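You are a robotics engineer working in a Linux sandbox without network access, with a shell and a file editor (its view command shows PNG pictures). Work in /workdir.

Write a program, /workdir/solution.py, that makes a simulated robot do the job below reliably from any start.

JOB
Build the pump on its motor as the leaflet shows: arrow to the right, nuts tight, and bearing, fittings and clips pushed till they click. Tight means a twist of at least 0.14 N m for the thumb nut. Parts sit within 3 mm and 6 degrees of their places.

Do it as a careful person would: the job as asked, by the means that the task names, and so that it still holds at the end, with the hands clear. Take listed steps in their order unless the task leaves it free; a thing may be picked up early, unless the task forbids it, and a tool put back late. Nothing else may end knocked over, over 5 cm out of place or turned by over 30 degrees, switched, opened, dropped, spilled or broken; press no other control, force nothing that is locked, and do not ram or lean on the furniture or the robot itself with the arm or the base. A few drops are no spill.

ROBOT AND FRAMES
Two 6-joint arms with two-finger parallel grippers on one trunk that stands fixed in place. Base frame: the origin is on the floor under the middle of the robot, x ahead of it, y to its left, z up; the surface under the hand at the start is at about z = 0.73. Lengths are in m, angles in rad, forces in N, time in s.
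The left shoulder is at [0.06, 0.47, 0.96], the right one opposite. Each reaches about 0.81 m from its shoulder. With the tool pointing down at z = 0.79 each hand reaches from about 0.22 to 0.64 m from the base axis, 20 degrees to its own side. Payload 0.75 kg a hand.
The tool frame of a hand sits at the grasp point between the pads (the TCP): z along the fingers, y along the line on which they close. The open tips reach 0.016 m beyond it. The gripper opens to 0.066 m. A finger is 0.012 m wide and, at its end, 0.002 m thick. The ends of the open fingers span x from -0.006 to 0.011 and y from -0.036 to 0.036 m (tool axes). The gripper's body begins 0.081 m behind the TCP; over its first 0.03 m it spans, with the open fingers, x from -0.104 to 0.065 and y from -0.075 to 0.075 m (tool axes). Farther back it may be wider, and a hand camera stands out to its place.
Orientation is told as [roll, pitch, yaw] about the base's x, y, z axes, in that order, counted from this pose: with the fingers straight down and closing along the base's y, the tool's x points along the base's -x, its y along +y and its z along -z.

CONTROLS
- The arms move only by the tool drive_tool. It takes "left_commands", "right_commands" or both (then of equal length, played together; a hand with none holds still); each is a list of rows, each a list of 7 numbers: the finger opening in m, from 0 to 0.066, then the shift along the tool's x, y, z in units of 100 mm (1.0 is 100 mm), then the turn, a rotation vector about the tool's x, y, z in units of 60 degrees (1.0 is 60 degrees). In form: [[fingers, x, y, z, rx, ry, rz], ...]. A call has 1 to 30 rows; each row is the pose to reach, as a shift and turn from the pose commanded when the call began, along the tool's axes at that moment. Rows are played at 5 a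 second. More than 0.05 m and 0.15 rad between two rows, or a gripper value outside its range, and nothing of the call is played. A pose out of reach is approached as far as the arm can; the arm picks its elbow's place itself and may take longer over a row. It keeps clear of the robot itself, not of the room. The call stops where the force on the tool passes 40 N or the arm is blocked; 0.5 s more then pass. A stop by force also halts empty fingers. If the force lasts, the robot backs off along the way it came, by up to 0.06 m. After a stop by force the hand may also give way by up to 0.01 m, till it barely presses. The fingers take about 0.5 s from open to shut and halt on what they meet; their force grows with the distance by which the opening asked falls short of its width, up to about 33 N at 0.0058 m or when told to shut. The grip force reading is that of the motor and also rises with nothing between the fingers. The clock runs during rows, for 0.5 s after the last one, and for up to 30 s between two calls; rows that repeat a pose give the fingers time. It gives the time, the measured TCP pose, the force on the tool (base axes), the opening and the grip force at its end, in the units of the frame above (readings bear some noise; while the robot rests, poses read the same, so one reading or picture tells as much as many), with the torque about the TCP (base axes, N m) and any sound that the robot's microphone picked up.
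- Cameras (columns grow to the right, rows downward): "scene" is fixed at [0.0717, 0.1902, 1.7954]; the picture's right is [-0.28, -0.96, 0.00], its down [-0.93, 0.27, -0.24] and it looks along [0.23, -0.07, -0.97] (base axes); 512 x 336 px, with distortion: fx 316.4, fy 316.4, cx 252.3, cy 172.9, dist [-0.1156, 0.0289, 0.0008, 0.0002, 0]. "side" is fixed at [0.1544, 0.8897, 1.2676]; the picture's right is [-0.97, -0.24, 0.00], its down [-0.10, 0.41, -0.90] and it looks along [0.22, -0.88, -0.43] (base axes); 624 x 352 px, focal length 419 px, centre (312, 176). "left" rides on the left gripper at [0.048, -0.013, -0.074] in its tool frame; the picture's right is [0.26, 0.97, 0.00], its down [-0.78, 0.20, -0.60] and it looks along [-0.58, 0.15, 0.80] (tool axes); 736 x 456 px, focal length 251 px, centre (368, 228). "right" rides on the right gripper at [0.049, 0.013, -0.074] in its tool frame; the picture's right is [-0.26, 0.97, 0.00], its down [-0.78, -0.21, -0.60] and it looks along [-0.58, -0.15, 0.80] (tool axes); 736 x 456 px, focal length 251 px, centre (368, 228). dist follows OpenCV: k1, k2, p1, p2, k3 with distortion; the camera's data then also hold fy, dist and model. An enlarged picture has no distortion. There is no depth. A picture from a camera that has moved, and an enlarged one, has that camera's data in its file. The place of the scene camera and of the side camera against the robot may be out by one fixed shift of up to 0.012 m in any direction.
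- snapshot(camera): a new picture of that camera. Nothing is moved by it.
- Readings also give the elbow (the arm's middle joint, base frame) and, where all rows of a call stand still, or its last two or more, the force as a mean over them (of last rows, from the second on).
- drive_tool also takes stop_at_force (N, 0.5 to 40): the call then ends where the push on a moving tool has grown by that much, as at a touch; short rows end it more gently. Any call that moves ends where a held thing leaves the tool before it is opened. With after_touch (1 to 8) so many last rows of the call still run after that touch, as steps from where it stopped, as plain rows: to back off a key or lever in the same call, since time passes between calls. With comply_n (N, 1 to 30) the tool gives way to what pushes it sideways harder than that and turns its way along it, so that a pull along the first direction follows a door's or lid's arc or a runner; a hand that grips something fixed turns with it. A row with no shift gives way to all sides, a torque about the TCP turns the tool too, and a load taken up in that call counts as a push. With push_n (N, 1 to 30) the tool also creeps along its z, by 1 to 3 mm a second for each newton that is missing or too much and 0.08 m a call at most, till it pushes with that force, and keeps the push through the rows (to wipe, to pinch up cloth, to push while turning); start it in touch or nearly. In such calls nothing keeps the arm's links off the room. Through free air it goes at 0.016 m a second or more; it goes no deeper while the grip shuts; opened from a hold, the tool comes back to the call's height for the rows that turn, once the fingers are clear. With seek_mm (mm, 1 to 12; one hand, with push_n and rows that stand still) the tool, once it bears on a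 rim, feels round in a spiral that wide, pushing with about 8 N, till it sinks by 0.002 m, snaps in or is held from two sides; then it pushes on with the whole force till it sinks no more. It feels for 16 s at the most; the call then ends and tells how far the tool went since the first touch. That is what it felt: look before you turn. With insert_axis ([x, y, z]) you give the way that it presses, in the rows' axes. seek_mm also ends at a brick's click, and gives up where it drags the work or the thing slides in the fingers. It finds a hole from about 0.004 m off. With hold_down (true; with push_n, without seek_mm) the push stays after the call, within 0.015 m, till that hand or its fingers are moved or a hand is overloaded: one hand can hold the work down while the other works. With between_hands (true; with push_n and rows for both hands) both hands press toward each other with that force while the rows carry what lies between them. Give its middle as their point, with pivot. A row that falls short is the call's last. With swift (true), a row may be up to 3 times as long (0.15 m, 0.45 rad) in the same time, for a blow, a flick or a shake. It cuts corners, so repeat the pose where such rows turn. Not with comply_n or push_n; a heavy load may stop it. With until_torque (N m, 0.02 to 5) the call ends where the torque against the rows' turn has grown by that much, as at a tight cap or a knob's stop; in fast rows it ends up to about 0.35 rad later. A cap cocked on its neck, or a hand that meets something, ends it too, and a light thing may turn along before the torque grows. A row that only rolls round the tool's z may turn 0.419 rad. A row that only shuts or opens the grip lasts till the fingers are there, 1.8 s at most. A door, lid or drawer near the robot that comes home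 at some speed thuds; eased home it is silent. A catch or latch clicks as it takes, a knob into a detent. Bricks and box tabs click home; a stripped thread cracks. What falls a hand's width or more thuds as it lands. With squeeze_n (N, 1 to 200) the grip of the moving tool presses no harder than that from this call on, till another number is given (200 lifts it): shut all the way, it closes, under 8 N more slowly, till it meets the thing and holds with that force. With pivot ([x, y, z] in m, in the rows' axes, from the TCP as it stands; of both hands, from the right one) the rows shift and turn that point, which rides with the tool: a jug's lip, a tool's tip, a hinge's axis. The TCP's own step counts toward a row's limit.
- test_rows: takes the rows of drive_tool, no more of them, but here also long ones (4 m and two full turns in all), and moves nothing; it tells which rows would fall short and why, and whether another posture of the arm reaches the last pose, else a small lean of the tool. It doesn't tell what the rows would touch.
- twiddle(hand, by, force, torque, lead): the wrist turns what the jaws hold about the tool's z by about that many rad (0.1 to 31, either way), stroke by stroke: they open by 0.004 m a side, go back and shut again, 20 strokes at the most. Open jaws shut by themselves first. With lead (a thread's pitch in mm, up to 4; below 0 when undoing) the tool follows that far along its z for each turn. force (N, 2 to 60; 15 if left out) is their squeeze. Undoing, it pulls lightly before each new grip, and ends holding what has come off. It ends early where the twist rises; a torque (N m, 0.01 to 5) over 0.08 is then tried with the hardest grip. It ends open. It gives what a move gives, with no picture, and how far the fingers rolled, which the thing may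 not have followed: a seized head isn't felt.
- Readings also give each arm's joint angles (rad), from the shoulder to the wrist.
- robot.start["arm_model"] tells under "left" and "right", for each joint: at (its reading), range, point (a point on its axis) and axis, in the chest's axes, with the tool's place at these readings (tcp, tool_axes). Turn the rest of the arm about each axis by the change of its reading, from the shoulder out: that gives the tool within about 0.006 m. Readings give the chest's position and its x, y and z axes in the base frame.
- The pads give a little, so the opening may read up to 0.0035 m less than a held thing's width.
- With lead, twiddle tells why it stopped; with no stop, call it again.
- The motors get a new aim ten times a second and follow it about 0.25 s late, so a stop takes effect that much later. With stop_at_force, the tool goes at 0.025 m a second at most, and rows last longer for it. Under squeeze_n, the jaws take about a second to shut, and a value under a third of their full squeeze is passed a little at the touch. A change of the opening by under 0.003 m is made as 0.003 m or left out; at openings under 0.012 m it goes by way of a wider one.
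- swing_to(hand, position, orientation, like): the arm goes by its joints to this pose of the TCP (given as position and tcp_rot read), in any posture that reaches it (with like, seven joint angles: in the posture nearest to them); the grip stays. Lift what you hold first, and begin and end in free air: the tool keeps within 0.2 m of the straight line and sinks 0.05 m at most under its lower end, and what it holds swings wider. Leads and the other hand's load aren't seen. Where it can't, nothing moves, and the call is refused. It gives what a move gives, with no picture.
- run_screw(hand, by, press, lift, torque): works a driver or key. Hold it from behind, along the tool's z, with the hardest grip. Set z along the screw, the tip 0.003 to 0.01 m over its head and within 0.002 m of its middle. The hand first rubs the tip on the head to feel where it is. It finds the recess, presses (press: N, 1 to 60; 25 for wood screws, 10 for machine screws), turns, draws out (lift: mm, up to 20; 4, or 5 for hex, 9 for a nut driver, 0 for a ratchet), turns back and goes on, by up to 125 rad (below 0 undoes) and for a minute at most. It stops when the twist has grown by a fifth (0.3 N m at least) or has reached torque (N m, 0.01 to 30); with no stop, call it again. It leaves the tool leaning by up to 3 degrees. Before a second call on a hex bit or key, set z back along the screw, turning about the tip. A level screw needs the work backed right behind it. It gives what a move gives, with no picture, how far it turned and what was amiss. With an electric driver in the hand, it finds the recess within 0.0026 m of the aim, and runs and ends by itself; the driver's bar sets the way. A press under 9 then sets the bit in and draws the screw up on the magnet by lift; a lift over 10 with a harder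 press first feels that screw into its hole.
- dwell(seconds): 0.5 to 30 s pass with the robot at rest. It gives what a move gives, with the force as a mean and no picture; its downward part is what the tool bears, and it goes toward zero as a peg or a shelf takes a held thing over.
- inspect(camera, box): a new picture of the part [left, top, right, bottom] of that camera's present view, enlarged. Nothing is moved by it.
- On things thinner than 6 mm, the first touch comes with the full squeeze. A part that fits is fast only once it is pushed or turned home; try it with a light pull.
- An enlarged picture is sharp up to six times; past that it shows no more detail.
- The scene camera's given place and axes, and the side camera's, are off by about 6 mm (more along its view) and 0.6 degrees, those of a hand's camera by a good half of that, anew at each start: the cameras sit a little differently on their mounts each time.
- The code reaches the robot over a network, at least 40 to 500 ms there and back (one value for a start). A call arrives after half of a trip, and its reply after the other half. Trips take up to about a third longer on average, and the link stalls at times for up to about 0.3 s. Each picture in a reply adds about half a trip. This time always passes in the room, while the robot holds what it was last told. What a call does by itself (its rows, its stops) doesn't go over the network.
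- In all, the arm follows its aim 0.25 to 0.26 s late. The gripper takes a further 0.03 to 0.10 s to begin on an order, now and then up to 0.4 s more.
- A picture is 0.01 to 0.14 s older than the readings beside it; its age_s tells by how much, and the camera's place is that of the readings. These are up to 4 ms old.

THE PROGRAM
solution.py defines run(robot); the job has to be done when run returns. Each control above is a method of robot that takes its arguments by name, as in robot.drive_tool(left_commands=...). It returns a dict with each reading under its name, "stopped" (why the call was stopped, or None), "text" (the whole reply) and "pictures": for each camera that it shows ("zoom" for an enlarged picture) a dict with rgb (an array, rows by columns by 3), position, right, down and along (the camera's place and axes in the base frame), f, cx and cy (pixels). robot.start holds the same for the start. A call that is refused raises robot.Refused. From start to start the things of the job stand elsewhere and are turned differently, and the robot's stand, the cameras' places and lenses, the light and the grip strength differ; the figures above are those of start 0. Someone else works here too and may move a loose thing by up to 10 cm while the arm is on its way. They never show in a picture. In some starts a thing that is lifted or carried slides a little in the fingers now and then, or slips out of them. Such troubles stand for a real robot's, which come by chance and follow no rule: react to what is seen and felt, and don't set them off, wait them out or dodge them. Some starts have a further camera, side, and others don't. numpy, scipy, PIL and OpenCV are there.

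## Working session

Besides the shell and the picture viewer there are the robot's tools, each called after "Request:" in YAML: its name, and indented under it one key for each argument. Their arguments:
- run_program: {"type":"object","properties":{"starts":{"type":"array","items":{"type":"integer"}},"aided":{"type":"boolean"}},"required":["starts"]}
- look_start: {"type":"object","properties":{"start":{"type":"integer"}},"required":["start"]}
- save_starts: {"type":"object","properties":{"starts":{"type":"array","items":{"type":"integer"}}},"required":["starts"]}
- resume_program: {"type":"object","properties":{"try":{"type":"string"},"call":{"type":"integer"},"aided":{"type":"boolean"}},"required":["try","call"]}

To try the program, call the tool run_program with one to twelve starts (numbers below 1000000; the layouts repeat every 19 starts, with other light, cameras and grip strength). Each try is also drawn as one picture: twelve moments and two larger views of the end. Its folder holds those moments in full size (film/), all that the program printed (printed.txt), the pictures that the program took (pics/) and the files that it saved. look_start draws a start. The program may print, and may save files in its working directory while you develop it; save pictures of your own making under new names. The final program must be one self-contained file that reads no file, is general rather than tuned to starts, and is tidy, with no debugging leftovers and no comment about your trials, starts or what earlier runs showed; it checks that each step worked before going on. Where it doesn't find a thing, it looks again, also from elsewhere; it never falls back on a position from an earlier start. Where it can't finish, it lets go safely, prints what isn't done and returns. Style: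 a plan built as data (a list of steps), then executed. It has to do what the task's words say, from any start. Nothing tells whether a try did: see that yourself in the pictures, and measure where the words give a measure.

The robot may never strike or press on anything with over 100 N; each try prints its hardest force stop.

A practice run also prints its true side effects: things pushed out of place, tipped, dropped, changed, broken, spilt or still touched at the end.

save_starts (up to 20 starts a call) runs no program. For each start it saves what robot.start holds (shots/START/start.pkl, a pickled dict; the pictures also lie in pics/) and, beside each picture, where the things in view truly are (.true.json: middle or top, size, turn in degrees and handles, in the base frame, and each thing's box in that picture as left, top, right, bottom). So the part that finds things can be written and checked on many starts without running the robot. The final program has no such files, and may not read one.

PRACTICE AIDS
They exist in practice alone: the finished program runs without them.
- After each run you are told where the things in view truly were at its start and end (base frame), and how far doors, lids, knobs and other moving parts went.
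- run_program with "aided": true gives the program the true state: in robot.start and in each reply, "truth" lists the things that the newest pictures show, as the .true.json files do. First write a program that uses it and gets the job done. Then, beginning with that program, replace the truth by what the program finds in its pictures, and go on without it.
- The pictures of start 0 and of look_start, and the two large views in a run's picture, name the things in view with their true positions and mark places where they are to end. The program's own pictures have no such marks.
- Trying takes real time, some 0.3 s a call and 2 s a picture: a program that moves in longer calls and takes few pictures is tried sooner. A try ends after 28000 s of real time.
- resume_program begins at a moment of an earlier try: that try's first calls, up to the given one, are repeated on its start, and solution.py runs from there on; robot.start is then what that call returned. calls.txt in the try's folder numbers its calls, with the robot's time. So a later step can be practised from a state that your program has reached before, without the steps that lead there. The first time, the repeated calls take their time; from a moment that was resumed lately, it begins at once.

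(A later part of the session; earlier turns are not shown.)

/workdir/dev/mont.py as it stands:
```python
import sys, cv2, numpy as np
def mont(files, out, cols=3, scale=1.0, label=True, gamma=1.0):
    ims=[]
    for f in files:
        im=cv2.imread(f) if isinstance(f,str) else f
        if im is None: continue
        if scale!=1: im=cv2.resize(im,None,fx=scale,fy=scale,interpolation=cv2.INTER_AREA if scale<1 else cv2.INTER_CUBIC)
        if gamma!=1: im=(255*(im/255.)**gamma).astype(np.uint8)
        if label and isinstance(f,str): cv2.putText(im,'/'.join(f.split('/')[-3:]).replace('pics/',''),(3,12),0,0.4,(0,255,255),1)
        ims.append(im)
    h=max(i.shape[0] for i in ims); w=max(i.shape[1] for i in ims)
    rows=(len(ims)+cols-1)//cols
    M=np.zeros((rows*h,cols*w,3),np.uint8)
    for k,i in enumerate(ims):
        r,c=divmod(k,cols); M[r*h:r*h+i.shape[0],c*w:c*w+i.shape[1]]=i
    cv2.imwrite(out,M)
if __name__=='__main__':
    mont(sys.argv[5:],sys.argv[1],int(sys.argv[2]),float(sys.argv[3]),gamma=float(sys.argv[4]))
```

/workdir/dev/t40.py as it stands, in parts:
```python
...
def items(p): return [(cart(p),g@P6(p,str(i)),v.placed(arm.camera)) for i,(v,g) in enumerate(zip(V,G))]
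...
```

```bash
cd /workdir; cat src/l_join.py src/m_screw.py
```

```text
# ---------------------------------------------------------------- joining parts

CHECK_LOOKS = [(0, 0.6, 0.17), (0.7, 0.5, 0.17), (-0.7, 0.5, 0.17)]
PUSHES = (7, 12, 16, 20, 24, 28, 32)


class Step:
    """A part of the pump: how it is joined, its seat on its parent, over what length it slides in and with what
    play (all in mm), and by how many degrees it may be turned in its seat."""

    def __init__(self, name, kind, joint, parent, seat, entry, play, axes=None, turned=(0,)):
        self.name, self.kind, self.joint, self.parent = name, kind, joint, parent
        self.seats = [frame(axes, np.multiply(seat, MM)) @ turn(angle * DEG * Z) for angle in turned]
        self.entry, self.play = entry * MM, play * MM


class Joint:
    """The work on a part that is laid into its seat. Poses are in the motor's frame; every part goes in against
    its own z."""

    short = 0.0

    def __init__(self, shop, step):
        self.shop, self.eyes, self.step, self.kind = shop, shop.eyes, step, step.kind
        self.places = (self.eyes.built[step.parent].pose if step.parent else np.eye(4)) @ np.array(step.seats)
        self.seat = self.place = self.places[0]
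        self.lead = max(step.entry + 0.015, (STUD_TOP + 0.01 - self.seat[2, 3]) * self.seat[2, 2])
        self.arm = min(shop.arms, key=lambda arm: norm((arm.tool() - self.world())[:3, 3]))
        self.inside = step.name in self.eyes.built

    def world(self, distance=0.0, aside=(0, 0)):
        """The part's pose so far before its seat, in the base frame."""
        return self.shop.errors.motor() @ self.seat @ shift(*aside, distance)

    def tool(self, distance, aside=(0, 0)):
        return self.world(distance, aside) @ inv(self.arm.held.pose)

    def miss(self):
        """The step from the seat to the held part, in the seat's axes."""
        return gap(self.kind.twin(inv(self.world()) @ self.arm.tool() @ self.arm.held.pose, np.eye(4)), np.eye(4))

    def look(self):
        """Sees the held part and the pump in one picture; gives the miss."""
        arm = self.arm
        view = self.eyes.pump_top(arm, self.kind, inv(self.shop.errors.motor()) @ arm.tool() @ arm.held.pose)
        if not self.eyes.see_load(arm, view) and not self.inside:
            raise Setback(f"the {self.step.name} can't be made out in the fingers")
        self.eyes.see_pump(arm, view, guide=self.step.parent)
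        log("   J", (self.miss() * KK).round(1), "F", arm.force.round(), tr(self.shop, self.kind.name.split()[-1], .83))
        return self.miss()

    def work(self):
        """Goes through the step, from wherever it has got to."""
        if not self.inside:
            self.bring()
            with self.shop.bench.attempt(self.tool(self.short)):
                self.enter()
        if self.arm.held:
            self.drive()
            self.release()
        self.finish()

    def recover(self):
        arm = self.shop.holder()
        if arm and self.inside:
            if arm.opening < 0.6 * arm.held.width:
                self.release()
        else:
            self.shop.regain()
            if arm and arm is self.arm and arm.held and norm(self.miss()[:3]) < self.lead - 0.005:
                arm.glide(self.tool(self.lead), 0.005, free=False)

    def fetch(self):
        self.arm, pose = self.shop.fetch(self.kind, self.places @ shift(z=self.short), self.world()[:3, 2] * self.lead)
        self.place = min(self.places, key=lambda place: norm(gap(self.kind.twin(place, pose), pose)[3:]))
        self.seat = self.kind.twin(self.place, pose)

    def bring(self):
        """Takes the part to where its way in begins, turned as suits the hand."""
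        self.fetch()
        self.shop.go(self.arm, self.tool(self.lead))
        for _ in range(4):
            if norm(self.look()[:2]) < 0.003:
                return
            self.arm.glide(self.tool(self.lead))
        raise Setback(f"the {self.step.name} can't be held over its place")

    def line_up(self, aside):
        for _ in range(4):
            self.arm.friction.doubt()
            self.arm.glide(self.tool(self.step.entry + 0.005, aside), 0.006)
            miss = self.look()
            if norm(miss[:2] - aside) < 1.3 * self.step.play and norm(miss[3:]) < self.step.play / self.kind.radius:
                return

    def enter(self, depth=0.003):
        """Tries the part in its seat's mouth, against the last miss and a little to one side, till it goes in."""
        step, trim = self.step, np.zeros(2)
        for aside in [np.zeros(2)] * 3 + list(circle(1.2 * step.play, 5)[[0, 2, 4, 1, 3]]):
            self.line_up(aside)
            for beyond in (0.002, 0.005):
                self.arm.glide(self.tool(step.entry - depth - beyond, aside + trim), 0.003, free=False)
                miss = self.look()
                if miss[2] < step.entry - depth:
                    self.inside = True
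                    return
            self.sound(miss[2] - step.entry)
            trim = np.clip(trim + 0.6 * (aside - miss[:2]), -0.003, 0.003)
        raise Setback(f"the {step.name} doesn't go in")

    def sound(self, height):
        """The part stands on the seat's rim, which tells how far from the camera it truly is."""
        arm, held = self.arm, self.arm.held
        ray = unit(held.pose[:3, 3] - arm.camera[:3, 3])
        slope = ray @ held.pose[:3, 2]
        if abs(height) < 0.0025:
            held.pose = held.anchor = moved(held.pose, -0.7 * height * slope / (slope ** 2 + 0.1) * ray)

    def lean(self, force):
        """Pushes on the held part, with the hand as it has to stand for the seat."""
        arm = self.arm
        stopped = arm.press(-force * self.world()[:3, 2], (arm.tool() @ arm.held.pose)[:3, 3], self.tool(self.miss()[2]))
        bends(arm)
        return stopped

    def drive(self):
        """Slides the part on to its seat."""
        if self.miss()[2] > 0.02:
            self.arm.glide(self.tool(0.011), 0.006, free=False)
            self.look()
        self.arm.glide(self.tool(-0.001), 0.003, free=False)
        for force in (3, 6):
            if self.look()[2] < 0.0015:
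                break
            self.lean(force)

    def release(self):
        arm = self.arm
        arm.ease()
        self.shop.let_go(arm)
        self.eyes.list_part(self.step.name, Thing(self.kind, self.place))
        arm.glide(raised(arm.tool(), 0.03))

    def check(self):
        """Lists the part where it is seen, from elsewhere if need be; gives its distance from the seat."""
        name = self.step.name
        for arm, look in [(self.arm, None), *((arm, look) for look in CHECK_LOOKS for arm in self.shop.arms)]:
            if look:
                self.shop.look_at(arm, self.world()[:3, 3], *look)
            seen = self.eyes.see_built(arm, name, self.step.parent)
            if seen is not None:
                miss = gap(inv(self.place) @ seen, np.eye(4))
                log("   CHECK", name, miss * KK)
                step = (*np.clip(miss[:2], -0.0008, 0.0008), miss[2] * (miss[2] > 0.0015), 0, 0, miss[5])
                self.eyes.list_part(name, Thing(self.kind, self.place @ moved(np.eye(4), step)))
                return miss[2]
        self.eyes.list_part(name, None)
        self.inside = False
        raise Setback(f"the {name} isn't seen in its place")

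    def push(self, forces, done=lambda: False):
        """Pushes the part on with the fingertips, harder and harder."""
        shop, motor = self.shop, self.shop.errors.motor
        choice = Place(shop.bench, shop.arms, self.kind, [motor() @ self.eyes.built[self.step.name].pose],
                       0.02 * self.world()[:3, 2], PICK_PLAY, grasps=self.kind.pushes).choice()
        if choice is None:
            raise Setback(f"no hand can push the {self.step.name}")
        arm, grasp, pose = choice[0], choice[1], inv(motor()) @ choice[2]
        self.arm = arm
        log("   PUSH", arm.side, grasp.lean / DEG, grasp.width)

        def tool(distance):
            return motor() @ pose @ shift(z=distance) @ inv(grasp.pose)

        def look():
            self.eyes.see_pump(arm, self.eyes.pump_top(arm, self.kind, pose), guide=self.step.parent)
            return apply(inv(motor() @ pose) @ arm.tool(), grasp.tip) - apply(inv(grasp.pose), grasp.tip)
        arm.grip(grasp.width + PICK_PLAY)
        shop.go(arm, tool(self.lead))
        miss = look()
        for distance in (0.003, 0.001, 0.001, 0.001):
            arm.friction.doubt()
            arm.glide(tool(distance), 0.006)
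            miss = look()
            log("   tip", miss * 1000)
            if norm(miss[:2]) < 0.0012 and miss[2] < 0.004:
                break
        arm.grip(grasp.width)
        arm.glide(tool(-0.005), 0.002, free=False)
        miss = look()
        for force in forces:
            arm.press(-force * self.world()[:3, 2], apply(arm.tool(), grasp.tip), tool(miss[2]))
            log("   read", (apply(inv(motor() @ pose) @ arm.tool(), grasp.tip) - apply(inv(grasp.pose), grasp.tip)) * 1000)
            if done() or arm.reply["stopped"]:
                break
            miss = look()
            log("   pushed", force, arm.force, miss * 1000); bends(arm)
            if norm(miss[:2]) > 0.005:
                break
        arm.ease()
        arm.grip(grasp.width + PICK_PLAY)
        arm.glide(tool(0.025))

    def finish(self):
        if self.check() > 0.002:
            self.push((4, 8, 14))
            if self.check() > 0.0025:
                raise Setback(f"the {self.step.name} stands proud of its seat")


class Pressing(Joint):
    """A snug part with no room for the fingers beside it: it is set into its bore and pushed home from above."""

    short, loose = 0.003, False

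    def drive(self):
        self.loose = True

    def finish(self):
        if self.loose:
            self.check()
            self.push((4, 8))
            self.loose = False
        super().finish()


class Draping(Joint):
    """The fingertips reach below the soft sheet, so it is let go a little above its seat."""

    short = 0.005

    def drive(self):
        for _ in range(3):
            hold = self.arm.held.pose
            short = max(0.007 - apply(inv(hold), TIP)[2] + 0.005 * abs(hold[0, 2]), 0) + 0.002
            self.arm.glide(self.tool(short), 0.005, free=False)
            if self.look()[2] < short + 0.002:
                break


class Clicking(Joint):
    """A part that is pushed till it is heard to click."""

    clicks = np.inf

    def heard(self):
        return sum(arm.clicks for arm in self.shop.arms)

    def clicked(self):
        return self.heard() > self.clicks

    def enter(self, depth=0.003):
        self.clicks = self.heard()
        super().enter(depth)

    def drive(self):
        """Leans harder and harder on the part, till it clicks or the fingers slide on it."""
        arm = self.arm
        arm.glide(self.tool(-0.001), 0.003, free=False)
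        limit = arm.tool()[:3, 3] @ self.world()[:3, 2] - max(self.look()[2], 0) - 0.006
        for force in PUSHES:
            if self.clicked() or self.lean(force) or self.clicked() or arm.tool()[:3, 3] @ self.world()[:3, 2] < limit:
                break
            self.look()

    def finish(self):
        self.check()
        if not self.clicked():
            self.push(PUSHES, self.clicked)
            self.check()
        if not self.clicked():
            raise Setback(f"the {self.step.name} doesn't click")
# ---------------------------------------------------------------- turning a nut

STROKE_STEP = 7 * DEG
STROKE_HOLDS = [Grasp(KNURL, lean * DEG).pose for lean in (0, 6, 12, 18, 24, 30, 36)]
STROKE_OPENING = 0.03
PITCH, TURNS = 0.0008, 6.0
TIGHT, WRIST_FRICTION = 0.14, 0.025


class Turning(Joint):
    """The work on a thumb nut: strokes about its stud, which the hand makes at a lean where it must."""

    turns = TURNS

    def height(self):
        return PITCH * max(TURNS - self.turns, 0)

    def at(self, hold, angles, sunk=0.0):
        """The tool's poses for a hold on the nut, so far clockwise."""
        return self.world(self.height() - sunk) @ np.array([turn(-angle * Z) for angle in angles]) @ inv(hold)

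    def sweep(self, arm, hold):
        """The angles of the longest stroke that the arm can make with this hold."""
        angles, obstacles = np.arange(-2 * np.pi, 2 * np.pi, STROKE_STEP), self.shop.bench.obstacles()
        tools = self.at(hold, angles)
        free = (discomfort(arm, tools) < 2.2) & (arm.linkage.slack(tools) > 0.012)
        free[1:] &= np.abs(np.diff(arm.posture_for(tools), axis=0)).max(axis=1) < 3 * STROKE_STEP
        free[free] = [self.shop.bench.clearance(arm, tool, STROKE_OPENING, obstacles) > 0.002 for tool in tools[free]]
        runs = [list(run) for good, run in itertools.groupby(range(len(angles)), free.__getitem__) if good]
        return angles[max(runs, key=len, default=[])]

    def swing(self, hold, angles):
        """Turns the hand through the angles; it bears down on the nut till the thread must have taken."""
        tools = self.at(hold, angles, 0.003 * (self.turns < 1))
        self.turns += len(angles) * STROKE_STEP / (2 * np.pi)
        stopped = self.arm.follow(self.arm.posture_for(tools), free=False, settle=0)
        log("   twist", round(self.turns, 2), round(self.twist(), 3), self.arm.force, tr(self.shop)[-4:])
        return stopped

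    def twist(self):
        """The torque with which the nut holds back the hand, from the wrist's last joint."""
        arm, axis = self.arm, self.arm.tool()[:3, 2]
        return arm.torque @ axis / (self.world()[:3, 2] @ axis) - WRIST_FRICTION

    def fetch(self):
        super().fetch()
        self.turns = 0.0
        angles = self.sweep(self.arm, self.arm.held.pose)
        if len(angles) < 4:
            self.shop.set_aside(self.arm)
            raise Setback(f"the {self.step.name} can't be turned in this grasp")
        self.seat = self.seat @ turn(-angles[1] * Z)

    def drive(self):
        """Starts the nut on its thread."""
        hold = self.arm.held.pose
        angles = self.sweep(self.arm, hold)
        angles = angles[(angles > 0) & (angles.min(initial=1) < 4 * STROKE_STEP)]
        if not len(angles) or self.swing(hold, angles):
            self.inside = False
            raise Setback(f"the {self.step.name} can't be turned on its stud")

    def take(self, hold, angle):
        """Shuts the fingers on the nut where a stroke begins."""
        arm = self.arm
        self.eyes.list_part(self.step.name, Thing(self.kind, self.place @ shift(z=self.height())))
        for _ in range(3):
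            self.eyes.see_pump(arm, self.eyes.pump_top(arm, self.kind, self.place))
            tool = self.at(hold, [angle])[0]
            if norm(gap(arm.tool(), tool)[:3]) < 0.0025:
                break
            arm.friction.doubt()
            arm.glide(tool)
        arm.grip(0)
        if arm.opening < 0.015:
            raise Setback(f"the fingers don't find the {self.step.name}")

    def stroke(self, hold, angles):
        """One stroke and the way back; gives the twists that were read once the nut held back."""
        arm, done, twists = self.arm, 1, []
        self.take(hold, angles[0])
        while done < len(angles) and len(twists) < 3:
            part = angles[done:done + (2 if twists else 12 if self.turns < TURNS - 0.6 else 4)]
            done += len(part)
            if self.swing(hold, part):
                break
            if twists or self.twist() > 0.1 and self.turns > TURNS - 1:
                twists.append(self.twist())
        arm.grip(STROKE_OPENING)
        if arm.follow(arm.posture_for(self.at(hold, angles[:done][::-1])), settle=1):
            raise Setback(f"the hand was stopped beside the {self.step.name}")
        return twists

    def finish(self):
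        """Turns the nut till two strokes out of three have read the twist that is asked for."""
        self.arm, hold, angles = max(((arm, hold, self.sweep(arm, hold)) for arm in self.shop.arms for hold in STROKE_HOLDS),
                                     key=lambda way: len(way[2]) * abs(way[1][2, 2]))
        log("   STROKES", self.arm.side, np.arccos(-hold[2, 2]) / DEG, len(angles))
        if len(angles) < 5:
            raise Setback(f"no hand can turn the {self.step.name}")
        self.arm.grip(STROKE_OPENING)
        self.shop.go(self.arm, raised(self.at(hold, angles[:1])[0], 0.025))
        twists, limit = [], max(self.turns, TURNS) + 2.5
        while sum(twist >= TIGHT for twist in twists[-3:]) < 2:
            if self.turns > limit:
                raise Setback(f"the {self.step.name} doesn't get tight")
            twists.append(max(self.stroke(hold, angles), default=0))
        self.arm.glide(raised(self.arm.tool(), 0.025))
        log("   TIGHT", np.round(twists, 3), self.turns)
        if self.check() > 0.003:
            raise Setback(f"the {self.step.name} stands proud of the cover")
```

```bash
cd /workdir; cat dev/o.sh; sed -n '/STEP diaphragm/,$p' runs/046_start23/out.txt | grep -v 'want' | cut -c1-200 | head -120
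```

```text
#!/bin/bash
# o.sh RUN [pattern to keep]
cut -c1-${W:-170} /workdir/runs/$1*/out.txt | grep -v '^\[[0-9]* [0-9]*s\] \(load\|sight\|  *\[\|patch\|scan\|zoom\|fingers\|spot\|ok \|[a-z_]* [0-9]* s=\)' | grep -v "${X:-want}" | sed 's/  */ /g'
[172 246s] STEP diaphragm
[172 246s] LEG diaphragm left 45 True 3.41 [643.1   94.41 734.83] 0.0
[176 254s] scan 112 [ 4.45  0.19 -0.32]
[176 254s] patch [702.5  106.33 738.  ] 210 [-0.08  0.13] []
[176 254s] patch [595.81  20.97 738.  ] 89 [-0.1   0.18] []
[176 254s] patch [702.   158.25 738.  ] 50 [-0.12  0.18] []
[176 254s] patch [703.5 139.5 738. ] 45 [-0.11  0.18] []
[177 254s] sight 113 s=0.86 z=1.0 n=740 [644.78  95.23 731.28]
[179 257s] sight 114 s=0.84 z=0.7 n=737 [645.18  95.69 730.62]
[179 257s]    miss [17.52 -1.01 17.84]
[181 259s] sight 115 s=0.80 z=0.1 n=697 [644.54  95.14 729.95]
[181 259s]    miss [ 0.33 -1.32  1.77]
[183 260s] sight 116 s=0.79 z=1.1 n=674 [644.98  94.97 731.18]
[183 260s]    miss [-0.94 -0.67 -1.47]
[185 262s] sight 117 s=0.81 z=1.1 n=699 [644.32  95.66 728.98]
[185 262s]    miss [2.28 0.26 0.73]
[186 263s]    grip 0.0562 0.8
[188 266s] load 118 s=0.78 z=2.2 n=680 [ 8.35  0.26 22.61]
[188 266s]    held [-0.59 -0.02  1.66  0.49 -0.47 -0.01] [ 1.71  0.26  2.37  0.3  -0.12  0.09]
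[190 272s] load 119 s=0.81 z=0.2 n=518 [ 8.33  0.28 22.67]
[190 272s] sight 120 s=0.66 z=1.0 n=475 [515.47   1.08 732.21]
[190 272s]    J [-0.3 -0.2 72.6 -0.1  0.1 -0. ] F [ 1. -1. -1.] [([0.51, 0.002, 0.916], 90.0, 0)]
[192 275s] load 121 s=0.81 z=0.3 n=584 [ 8.31  0.24 22.69]
[192 275s] sight 122 s=0.66 z=1.1 n=464 [515.03   0.8  733.06]
[192 275s]    J [-0.4  0.4 59.7  0.   0.  -0.1] F [ 4. -2. -0.] [([0.509, 0.003, 0.903], 90.0, 1)]
[194 278s] load 123 s=0.80 z=1.5 n=620 [ 7.58  0.15 22.19]
[194 278s] sight 124 s=0.68 z=1.5 n=413 [514.84   1.03 731.53]
[194 278s]    J [ 0.5 -0.7 53.3 -0.6  0.4 -0.7] F [ 0. -1.  1.] [([0.511, 0.002, 0.897], 90.0, 0)]
[196 280s] load 125 s=0.79 z=3.9 n=619 [ 6.15 -0.01 21.09]
[196 280s] sight 126 s=0.68 z=0.8 n=423 [515.34   1.1  732.76]
[196 280s]    J [ 2.  -1.  53.4 -0.5  0.7 -0.1] F [ 1. -1.  2.] [([0.512, 0.001, 0.896], 90.0, 1)]
[198 283s] load 127 s=0.72 z=1.4 n=578 [ 6.71 -0.29 19.74]
[198 283s] sight 128 s=0.68 z=1.7 n=439 [513.63   1.32 731.34]
[198 283s]    J [ 2.8  1.6 59.2 -0.1 -0.  -0.1] F [ 2. -1. -0.] [([0.513, 0.002, 0.902], 90.0, 0)]
[200 285s] load 129 s=0.73 z=1.4 n=581 [ 6.71 -0.3  19.71]
[200 285s] sight 130 s=0.66 z=0.6 n=479 [514.89   0.67 732.49]
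[200 285s]    J [ 0.7  0.5 59.8  0.3  0.   0.2] F [ 1. -1. -1.] [([0.511, 0.001, 0.902], 91.0, 0)]
[202 288s] load 131 s=0.29 z=2.6 n=587 [ 6.61  0.02 18.91]
[202 289s] load 132 s=0.40 z=1.8 n=424 [ 8.07  0.43 18.82]
[202 289s] sight 133 s=0.61 z=1.7 n=520 [515.76   0.85 733.26]
[202 289s]    J [ 0.2  1.1 51.5 12.5 -1.6 -0.1] F [ 2. -1. -1.] [([0.51, 0.0, 0.892], 91.0, 8)]
[204 293s] load 134 s=0.09 z=0.4 n=345 [ 8.18  0.45 18.77]
[204 293s] load 135 s=0.28 z=2.9 n=297 [14.75 -0.37 22.62]
[204 293s] sight 136 s=0.66 z=1.3 n=385 [515.04   1.2  731.95]
[204 293s]    J [-2.2 -0.8  6.9  0.1  0.2 -0.1] F [-0. -0. -0.] [([0.51, 0.001, 0.888], 90.0, 14)]
[207 296s] sight 137 s=0.70 z=1.5 n=157 [515.15   1.28 731.87]
[207 296s] sight 138 s=0.11 z=1.4 n=569 [515.97   0.36 836.17]
[208 299s]    ROBOT drive_tool stopped in row 8 (left hand): the arm was blocked (hand on something outside); the commanded pose is now the measured one []
[208 299s] SETBACK the left arm was stopped on its way
[209 300s] zoom 139 setback
[209 300s] SAVED setback1 call 209 clock None
[210 300s] sight 140 s=0.67 z=0.7 n=244 [514.93   1.14 732.68]
[210 300s] sight 141 s=0.17 z=2.9 n=566 [511.61   0.36 840.44]
[212 305s] sight 142 s=0.71 z=0.8 n=685 [514.69   1.46 732.45]
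[212 305s] sight 143 s=0.05 z=1.2 n=501 [515.02   0.29 836.89]
[215 311s] sight 144 s=0.74 z=1.7 n=701 [513.82   0.36 732.19]
[215 311s] sight 145 s=0.00 z=0.0 n=0 [514.78   0.99 837.41]
[218 318s] sight 146 s=0.60 z=1.0 n=566 [514.92   1.14 732.68]
[218 319s] sight 147 s=0.15 z=1.8 n=597 [515.96   0.07 840.84]
[221 326s] sight 148 s=0.60 z=1.2 n=580 [513.95   0.61 732.76]
[221 326s] sight 149 s=0.15 z=1.9 n=603 [515.48  -0.36 840.58]
[224 334s] sight 150 s=0.73 z=1.0 n=504 [514.28   0.85 732.12]
[224 334s] sight 151 s=0.12 z=1.1 n=525 [514.19  -0.13 836.87]
[227 341s] sight 152 s=0.68 z=1.5 n=579 [515.34   0.49 732.47]
[227 341s] sight 153 s=0.15 z=0.9 n=95 [515.49   0.84 835.73]
[227 341s] SETBACK the diaphragm isn't seen in its place
[228 342s] zoom 154 setback
[228 342s] SAVED setback2 call 228 clock None
[230 346s] scan 155 [ 4.38  0.18 -0.32]
[230 346s] patch [637.15 104.9  738.  ] 11522 [ 0.16 -0.28] []
[230 346s] patch [656.42  81.15 738.  ] 4484 [ 0.16 -0.29] ['diaphragm']
[231 347s]      [('diaphragm', 0.13)]
[231 347s] diaphragm 156 s=0.14 z=1.9 n=470 [670.27  96.39 733.22]
[231 347s] patch [619.37 126.8  738.  ] 4827 [ 0.16 -0.28] ['diaphragm']
[232 348s]      [('diaphragm', 0.12)]
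[232 348s] diaphragm 157 s=0.12 z=0.9 n=436 [625.01 115.81 730.09]
[232 348s] patch [704.57  93.48 738.  ] 1057 [-0.11  0.18] ['bearing', 'bearing housing', 'valve plate', 'fitting']
[233 349s]      [('bearing', 0.23), ('bearing housing', 0.3), ('valve plate', 0.26), ('fitting', 0.22)]
[233 349s] bearing_housing 158 s=0.36 z=1.6 n=207 [714.54 111.6  732.64]
[233 349s] patch [707.27  52.03 738.  ] 452 [-0.1   0.17] ['bearing', 'fitting']
[234 351s]      [('bearing', 0.14), ('fitting', 0.17)]
[234 351s] fitting 159 s=0.22 z=1.6 n=129 [731.03  42.64 742.78]
[234 351s] patch [702.12 131.03 738.  ] 503 [-0.12  0.19] ['bearing', 'fitting']
[235 352s]      [('bearing', 0.17), ('fitting', 0.19)]
[235 352s] fitting 160 s=0.19 z=1.1 n=218 [682.95 110.3  740.08]
[235 352s] patch [602.58 -29.35 738.  ] 523 [ 0.3  -0.09] ['bearing', 'cartridge', 'cartridge', 'cartridge']
[236 353s]      [('bearing', 0.1), ('cartridge', 0.14), ('cartridge', 0.2), ('cartridge', 0.13)]
[236 353s] cartridge 161 s=0.21 z=0.9 n=68 [583.11 -25.69 735.15]
[236 353s] patch [614.67 -37.45 738.  ] 235 [ 0.28 -0.07] ['bearing', 'cartridge', 'cartridge', 'cartridge']
[237 354s]      [('bearing', 0.1), ('cartridge', 0.12), ('cartridge', 0.18), ('cartridge', 0.11)]
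[237 354s] cartridge 162 s=0.18 z=0.7 n=62 [630.65 -30.03 736.6 ]
[237 354s] patch [590.71 -21.39 738.  ] 238 [ 0.32 -0.11] ['bearing', 'cartridge', 'cartridge', 'cartridge']
[238 356s]      [('bearing', 0.14), ('cartridge', 0.18), ('cartridge', 0.19), ('cartridge', 0.18)]
[238 356s] cartridge 163 s=0.21 z=1.0 n=47 [580.79 -20.32 735.97]
[240 358s] scan 164 [ 4.45  0.18 -0.31]
[240 358s] patch [604.58 -30.59 738.  ] 566 [ 0.23 -0.08] ['bearing', 'cartridge', 'cartridge', 'cartridge']
[241 360s]      [('bearing', 0.13), ('cartridge', 0.11), ('cartridge', 0.19), ('cartridge', 0.07)]
[241 360s] cartridge 165 s=0.20 z=1.3 n=47 [582.24 -15.36 735.2 ]
[241 360s] patch [616.17 -38.09 738.  ] 263 [ 0.22 -0.06] ['bearing', 'cartridge', 'cartridge', 'cartridge']
[242 361s]      [('bearing', 0.1), ('cartridge', 0.11), ('cartridge', 0.19), ('cartridge', 0.11)]
[242 361s] cartridge 166 s=0.19 z=0.3 n=47 [609.64 -35.78 736.04]
[242 361s] patch [592.72 -22.9  738.  ] 262 [ 0.24 -0.1 ] ['bearing', 'cartridge', 'cartridge', 'cartridge']
[243 362s]      [('bearing', 0.17), ('cartridge', 0.21), ('cartridge', 0.16), ('cartridge', 0.15)]
[243 362s] cartridge 167 s=0.27 z=1.1 n=27 [580.27 -12.86 729.45]
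[243 362s] patch [710.1   8.2 738. ] 129 [-0.08  0.11] []
[243 362s] patch [712.5  -33.75 738.  ] 58 [-0.07  0.11] []
[245 366s] scan 168 [ 4.57  0.18 -0.31]
[245 366s] patch [603.89 -27.87 738.  ] 562 [ 0.23 -0.07] ['bearing', 'cartridge', 'cartridge', 'cartridge']
[246 367s]      [('bearing', 0.1), ('cartridge', 0.15), ('cartridge', 0.21), ('cartridge', 0.11)]
[246 367s] cartridge 169 s=0.22 z=1.2 n=48 [594.35 -31.13 735.  ]
[246 367s] patch [615.64 -35.69 738.  ] 254 [ 0.22 -0.05] ['bearing', 'cartridge', 'cartridge', 'cartridge']
[247 368s]      [('bearing', 0.1), ('cartridge', 0.14), ('cartridge', 0.21), ('cartridge', 0.09)]
[247 368s] cartridge 170 s=0.23 z=0.9 n=44 [621.82 -40.67 736.8 ]
[247 368s] patch [591.84 -19.86 738.  ] 253 [ 0.24 -0.09] ['bearing', 'cartridge', 'cartridge', 'cartridge']
[248 369s]      [('bearing', 0.23), ('cartridge', 0.18), ('cartridge', 0.2), ('cartridge', 0.15)]
[248 369s] bearing 171 s=0.26 z=0.8 n=102 [587.94  -8.28 730.09]
[248 369s] patch [ 445.07 -337.11  738.  ] 195 [-0.24  0.45] []
[250 372s] scan 172 [ 4.49  0.18 -0.31]
[252 375s] scan 173 [ 4.42  0.18 -0.31]
[255 381s] scan 174 [ 4.66  0.19 -0.32]
```

```bash
cd /workdir; F=runs/046_start23/fits; python3 dev/mont.py dev/m.png 3 0.7 1.0 $F/0118_* $F/0123_* $F/0129_* $F/0131_* $F/0134_* $F/0137_* $F/0139_* $F/0142_* $F/0146_*; ls $F | sed -n 110,160p | tr '\n' ' '
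```

```text
0110_sight.jpg 0111_side_done.jpg 0112_scan.jpg 0113_sight.jpg 0114_sight.jpg 0115_sight.jpg 0116_sight.jpg 0117_sight.jpg 0118_load.jpg 0119_load.jpg 0120_sight.jpg 0121_load.jpg 0122_sight.jpg 0123_load.jpg 0124_sight.jpg 0125_load.jpg 0126_sight.jpg 0127_load.jpg 0128_sight.jpg 0129_load.jpg 0130_sight.jpg 0131_load.jpg 0132_load.jpg 0133_sight.jpg 0134_load.jpg 0135_load.jpg 0136_sight.jpg 0137_sight.jpg 0138_sight.jpg 0139_side_setback.jpg 0140_sight.jpg 0141_sight.jpg 0142_sight.jpg 0143_sight.jpg 0144_sight.jpg 0145_sight.jpg 0146_sight.jpg 0147_sight.jpg 0148_sight.jpg 0149_sight.jpg 0150_sight.jpg 0151_sight.jpg 0152_sight.jpg 0153_sight.jpg 0154_side_setback.jpg 0155_scan.jpg 0156_diaphragm.jpg 0157_diaphragm.jpg 0158_bearing_housing.jpg 0159_fitting.jpg 0160_fitting.jpg 
```

View /workdir/dev/m.png

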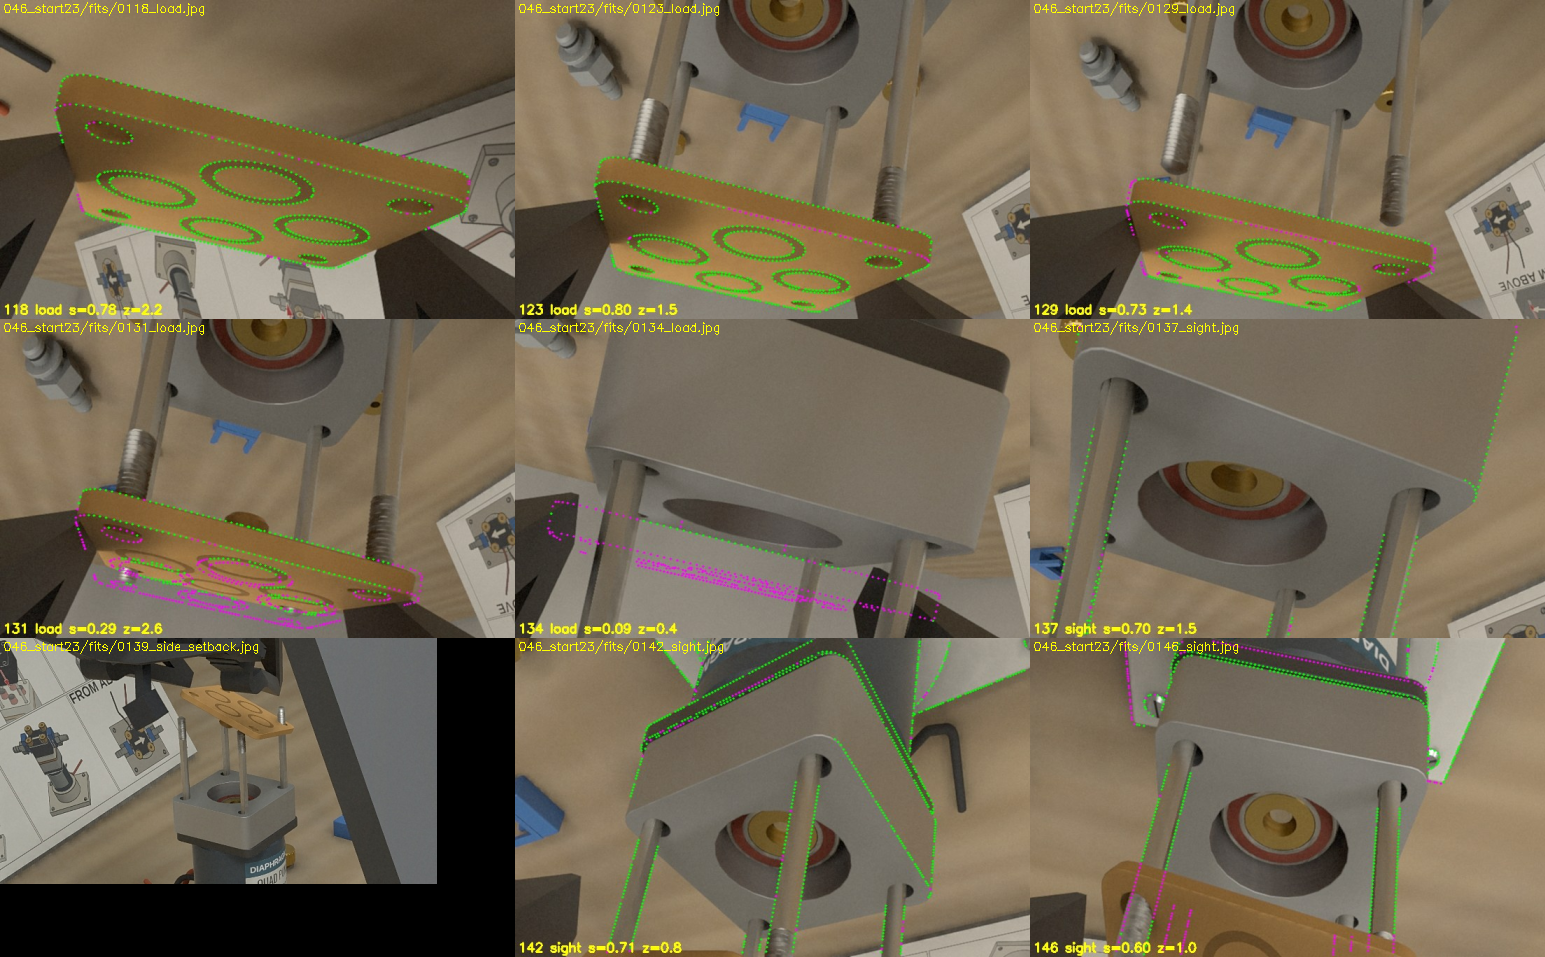

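```bash
cd /workdir; sed -n '/STEP bearing$/,/STEP diaphragm/p' runs/046_start23/out.txt | grep -v 'want\|patch\|     \[' | cut -c1-170 | grep 'J \|LEG\|CHECK\|STEP\|held'; echo; sed -n '/STEP diaphragm/,/STEP cartridge 1/p' runs/046_start34/out.txt | grep -v 'want\|patch\|     \[' | cut -c1-170 | grep 'J \|LEG\|CHECK\|STEP\|held\|grip'; python3 - <<'E'
import json,glob
for f in glob.glob('/workdir/shots/4/pics/*scene*.true.json'):
    for t in json.load(open(f))['things']: print({k:v for k,v in t.items() if k!='box'})
E
```

```text
[97 131s] STEP bearing
[97 132s] LEG bearing left 38 True 1.5 [422.88  36.12 736.11] 0.0
[110 150s]    held [-0.11  1.05 -0.03  0.19 -0.07 -0.15] [-0.48  0.02  0.99  0.18  0.03 -0.14]
[112 158s]    J [-1.2 -0.3 88.   0.3 -0.   0. ] F [0. 1. 1.] [([0.509, -0.001, 0.917], 61.0, 0)]
[114 163s]    J [-1.8  0.6 13.1  0.1  0.2  0. ] F [ 0. -1. -1.] [([0.508, 0.0, 0.842], 61.0, 0)]
[116 165s]    J [-1.2  0.6 15.9 -0.  -0.1 -0. ] F [ 0. -0. -0.] [([0.508, 0.0, 0.844], 61.0, 0)]
[118 168s]    J [ 0.7  0.4 15.3 -0.1 -0.  -0. ] F [-2.  2. -1.] [([0.51, 0.001, 0.844], 61.0, 0)]
[120 171s]    J [ 0.3 -0.3  7.1 -0.2 -0.1  0. ] F [ 3. -3. -2.] [([0.51, 0.0, 0.836], 61.0, 0)]
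[122 174s]    J [ 0.1 -0.5  1.8 -0.5  0.1  0. ] F [-0. -1. -0.] []
[124 176s]    J [ 0.4 -0.6  1.6 -0.4 -0.3 -0. ] F [-0. -0. 10.] []
[129 182s]    CHECK bearing [ 0.29 -0.27  0.65 -0.36 -0.42 -0.  ]
[130 183s] STEP bearing housing
[130 183s] LEG bearing housing right 38 True 0.67 [ 346.01 -117.97  741.03] 0.0
[143 203s]    held [-0.38 -0.06 -0.44 -0.49 -0.19  0.  ] [-1.51  0.04  0.49 -0.3  -0.4  -0.15]
[145 211s]    J [ 5.2  0.9 92.1  0.3 -0.2  0.6] F [-2. -2. -1.] [([0.505, -0.001, 0.925], -89.0, 0)]
[147 213s]    J [ 3.1 -1.1 95.1  0.1 -0.1  0.3] F [-4. -3. -2.] [([0.507, 0.001, 0.928], -90.0, 0)]
[149 215s]    J [ 1.7 -2.7 91.8 -0.2  0.   0.3] F [-4. -3. -2.] [([0.509, 0.003, 0.926], -90.0, 1)]
[151 218s]    J [ 1.6 -1.9 91.2 -0.1 -0.2 -0.1] F [-1. -1. -2.] [([0.508, 0.002, 0.925], -90.0, 1)]
[153 220s]    J [-0.3 -0.1 78.6  0.2 -0.1  0.3] F [-2. -2. -1.] [([0.511, 0.0, 0.913], -90.0, 0)]
[155 223s]    J [-2.9 -2.4 76.  -0.8  0.3 -0.3] F [3. 2. 4.] [([0.513, 0.002, 0.909], -90.0, 1)]
[157 225s]    J [-2.  -1.  76.  -0.7  0.4 -0.6] F [-3. -1. -0.] [([0.512, 0.001, 0.909], -90.0, 1)]
[159 227s]    J [-1.8  0.1 78.9  0.1 -0.2 -0.4] F [-0.  1. -1.] [([0.512, 0.0, 0.912], -90.0, 1)]
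[161 230s]    J [ 0.5  1.  80.3 -0.2  0.  -0.2] F [ 1.  2. -1.] [([0.509, -0.001, 0.914], -90.0, 0)]
[163 233s]    J [ 0.8  0.8 70.5  0.1 -0.2 -0.1] F [-0.  0. -2.] [([0.509, -0.001, 0.904], -90.0, 0)]
[165 237s]    J [-0.7 -0.8 16.1 -0.   0.1 -0. ] F [ 0.  0. -1.] [([0.511, 0.001, 0.849], -90.0, 0)]
[167 241s]    J [-0.7 -0.8  0.6 -0.1  0.1  0. ] F [2. 2. 1.] [([0.511, 0.001, 0.833], -90.0, 0)]
[171 245s]    CHECK bearing housing [ 0.65  0.66  0.4  -0.11 -0.01  0.05]
[172 246s] STEP diaphragm

[177 270s] STEP diaphragm
[177 270s] LEG diaphragm right 7 True 0.48 [ 652.05 -390.84  735.92] 0.0
[193 289s]    grip 0.0563 1.2
[195 293s]    held [-0.85  0.58  0.94 -1.07 -1.24 -0.43] [-1.87  0.01 -1.7  -1.   -1.3  -0.3 ]
[198 303s]    J [ 0.5  3.6 70.7  0.1 -0.3 -0. ] F [ 2.  2. -0.] [([0.511, -0.196, 0.914], 179.0, 2)]
[200 306s]    J [-0.2 -0.3 71.6 -0.   0.   0. ] F [-0. -1. -0.] [([0.51, -0.2, 0.915], 180.0, 2)]
[202 309s]    J [ 0.9 -0.1 60.   0.1 -0.3  0.1] F [ 0.  0. -1.] [([0.511, -0.2, 0.903], 180.0, 2)]
[204 312s]    J [-0.3 -1.6 49.1 -3.5 -0.9  0.6] F [ 1.  0. -1.] [([0.51, -0.201, 0.893], 180.0, 2)]
[206 316s]    J [  0.   -2.3  11.6 -11.6  -1.6   0.8] F [ 2.  1. -1.] [([0.51, -0.201, 0.854], -180.0, 10)]
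[208 321s]    J [ 0.1 -0.5 10.  -3.  -0.5  0.4] F [1. 0. 0.] [([0.51, -0.2, 0.853], 180.0, 3)]
[211 326s]    CHECK diaphragm [-0.47 -0.14  0.69  0.   -0.2  -0.23]
[212 327s] STEP valve plate
[212 327s] LEG valve plate left 30 [[ 0.    0.    1.  ]
[226 346s]    grip 0.0571 32.8
[228 350s]    held [-0.04  1.18 -0.06 -0.17  0.1   0.27] [ 1.35 -0.05  0.61 -0.07  0.35  0.2 ]
[234 367s] LEG valve plate right 0 True 0.27 [ 325.57 -105.78  738.24] 0.0
[250 389s]    grip 0.0568 33.4
[252 392s]    held [ 0.09 -0.31 -0.01  0.02  0.07 -0.01] [-0.01  0.16  0.56 -0.02 -0.07  0.04]
[255 401s]    J [-0.3 -0.3 68.1 -0.  -0.4  0.2] F [-1.  0.  0.] [([0.511, -0.201, 0.921], 90.0, 0)]
[257 404s]    J [-1.6 -1.7 56.5 -0.3 -0.  -0.1] F [ 1.  1. -0.] [([0.512, -0.202, 0.909], 90.0, 0)]
[259 407s]    J [-1.1  0.1 55.1  0.4  0.  -0.1] F [ 1.  0. -1.] [([0.51, -0.201, 0.908], 90.0, 0)]
[261 411s]    J [-0.4 -1.5 51.3 -0.1 -0.3 -0.3] F [ 1.  0. -1.] [([0.512, -0.201, 0.904], 90.0, 0)]
[263 415s]    J [ 0.9 -0.6 44.2 -0.  -0.   0.1] F [ 2. -0.  0.] [([0.511, -0.199, 0.897], 90.0, 0)]
[265 419s]    J [ 0.5 -0.6 12.1 -0.2  0.1  0.1] F [ 0. -0. -1.] [([0.511, -0.2, 0.865], 90.0, 0)]
[267 424s]    J [ 0.1 -0.1  1.6 -0.1 -0.1  0. ] F [-2.  0. -0.] [([0.51, -0.2, 0.854], 90.0, 0)]
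[269 429s]    J [-0.7  0.5  1.2  0.   0.1  0.1] F [-1. -1.  6.] [([0.51, -0.201, 0.854], 90.0, 0)]
[273 435s]    CHECK valve plate [-0.91 -0.73  1.25 -0.06 -0.08  0.11]
[274 435s] STEP cartridge 1
{'name': 'bearing housing', 'centre': [0.342, -0.119, 0.741], 'size': [0.058, 0.058, 0.022], 'yaw': 2.0, 'tilt': 0, 'foot_top_z': [0.73, 0.752]}
{'name': 'pump diaphragm', 'centre': [0.64, 0.094, 0.735], 'size': [0.058, 0.058, 0.011], 'yaw': 116.0, 'tilt': 0, 'foot_top_z': [0.73, 0.741]}
{'name': 'valve plate', 'centre': [0.312, 0.301, 0.736], 'size': [0.058, 0.058, 0.012], 'yaw': -9.0, 'tilt': 0, 'foot_top_z': [0.73, 0.742]}
{'name': 'valve cartridge', 'centre': [0.329, 0.112, 0.739], 'size': [0.012, 0.012, 0.018], 'yaw': 136.0, 'tilt': 0, 'foot_top_z': [0.73, 0.748]}
{'name': 'valve cartridge', 'centre': [0.441, 0.159, 0.739], 'size': [0.012, 0.012, 0.018], 'yaw': -33.0, 'tilt': 0, 'foot_top_z': [0.73, 0.748]}
{'name': 'valve cartridge', 'centre': [0.429, 0.127, 0.739], 'size': [0.012, 0.012, 0.018], 'yaw': 125.0, 'tilt': 0, 'foot_top_z': [0.73, 0.748]}
{'name': 'valve cartridge', 'centre': [0.524, 0.309, 0.739], 'size': [0.012, 0.012, 0.018], 'yaw': -94.0, 'tilt': 0, 'foot_top_z': [0.73, 0.748]}
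{'name': 'pump cover', 'centre': [0.354, -0.006, 0.745], 'size': [0.058, 0.058, 0.03], 'yaw': 90.0, 'tilt': 0, 'foot_top_z': [0.73, 0.76]}
{'name': 'drive bearing', 'centre': [0.419, 0.035, 0.737], 'size': [0.029, 0.029, 0.014], 'yaw': 3.0, 'tilt': 0, 'foot_top_z': [0.73, 0.744]}
{'name': 'thumb nut', 'centre': [0.555, -0.116, 0.737], 'size': [0.02, 0.02, 0.014], 'yaw': -78.0, 'tilt': 0, 'foot_top_z': [0.73, 0.744]}
{'name': 'thumb nut', 'centre': [0.473, -0.258, 0.737], 'size': [0.02, 0.02, 0.014], 'yaw': -101.0, 'tilt': 0, 'foot_top_z': [0.73, 0.744]}
{'name': 'thumb nut', 'centre': [0.468, -0.112, 0.737], 'size': [0.02, 0.02, 0.014], 'yaw': -173.0, 'tilt': 0, 'foot_top_z': [0.73, 0.744]}
{'name': 'thumb nut', 'centre': [0.6, -0.127, 0.737], 'size': [0.02, 0.02, 0.014], 'yaw': -61.0, 'tilt': 0, 'foot_top_z': [0.73, 0.744]}
{'name': 'port fitting', 'centre': [0.385, 0.41, 0.742], 'size': [0.024, 0.028, 0.054], 'yaw': 109.0, 'tilt': 90, 'foot_top_z': [0.73, 0.754]}
{'name': 'port clip', 'centre': [0.534, -0.193, 0.737], 'size': [0.013, 0.028, 0.034], 'yaw': 86.0, 'tilt': 90, 'foot_top_z': [0.73, 0.743]}
{'name': 'port fitting', 'centre': [0.42, -0.183, 0.742], 'size': [0.024, 0.028, 0.054], 'yaw': 119.0, 'tilt': 90, 'foot_top_z': [0.73, 0.754]}
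```

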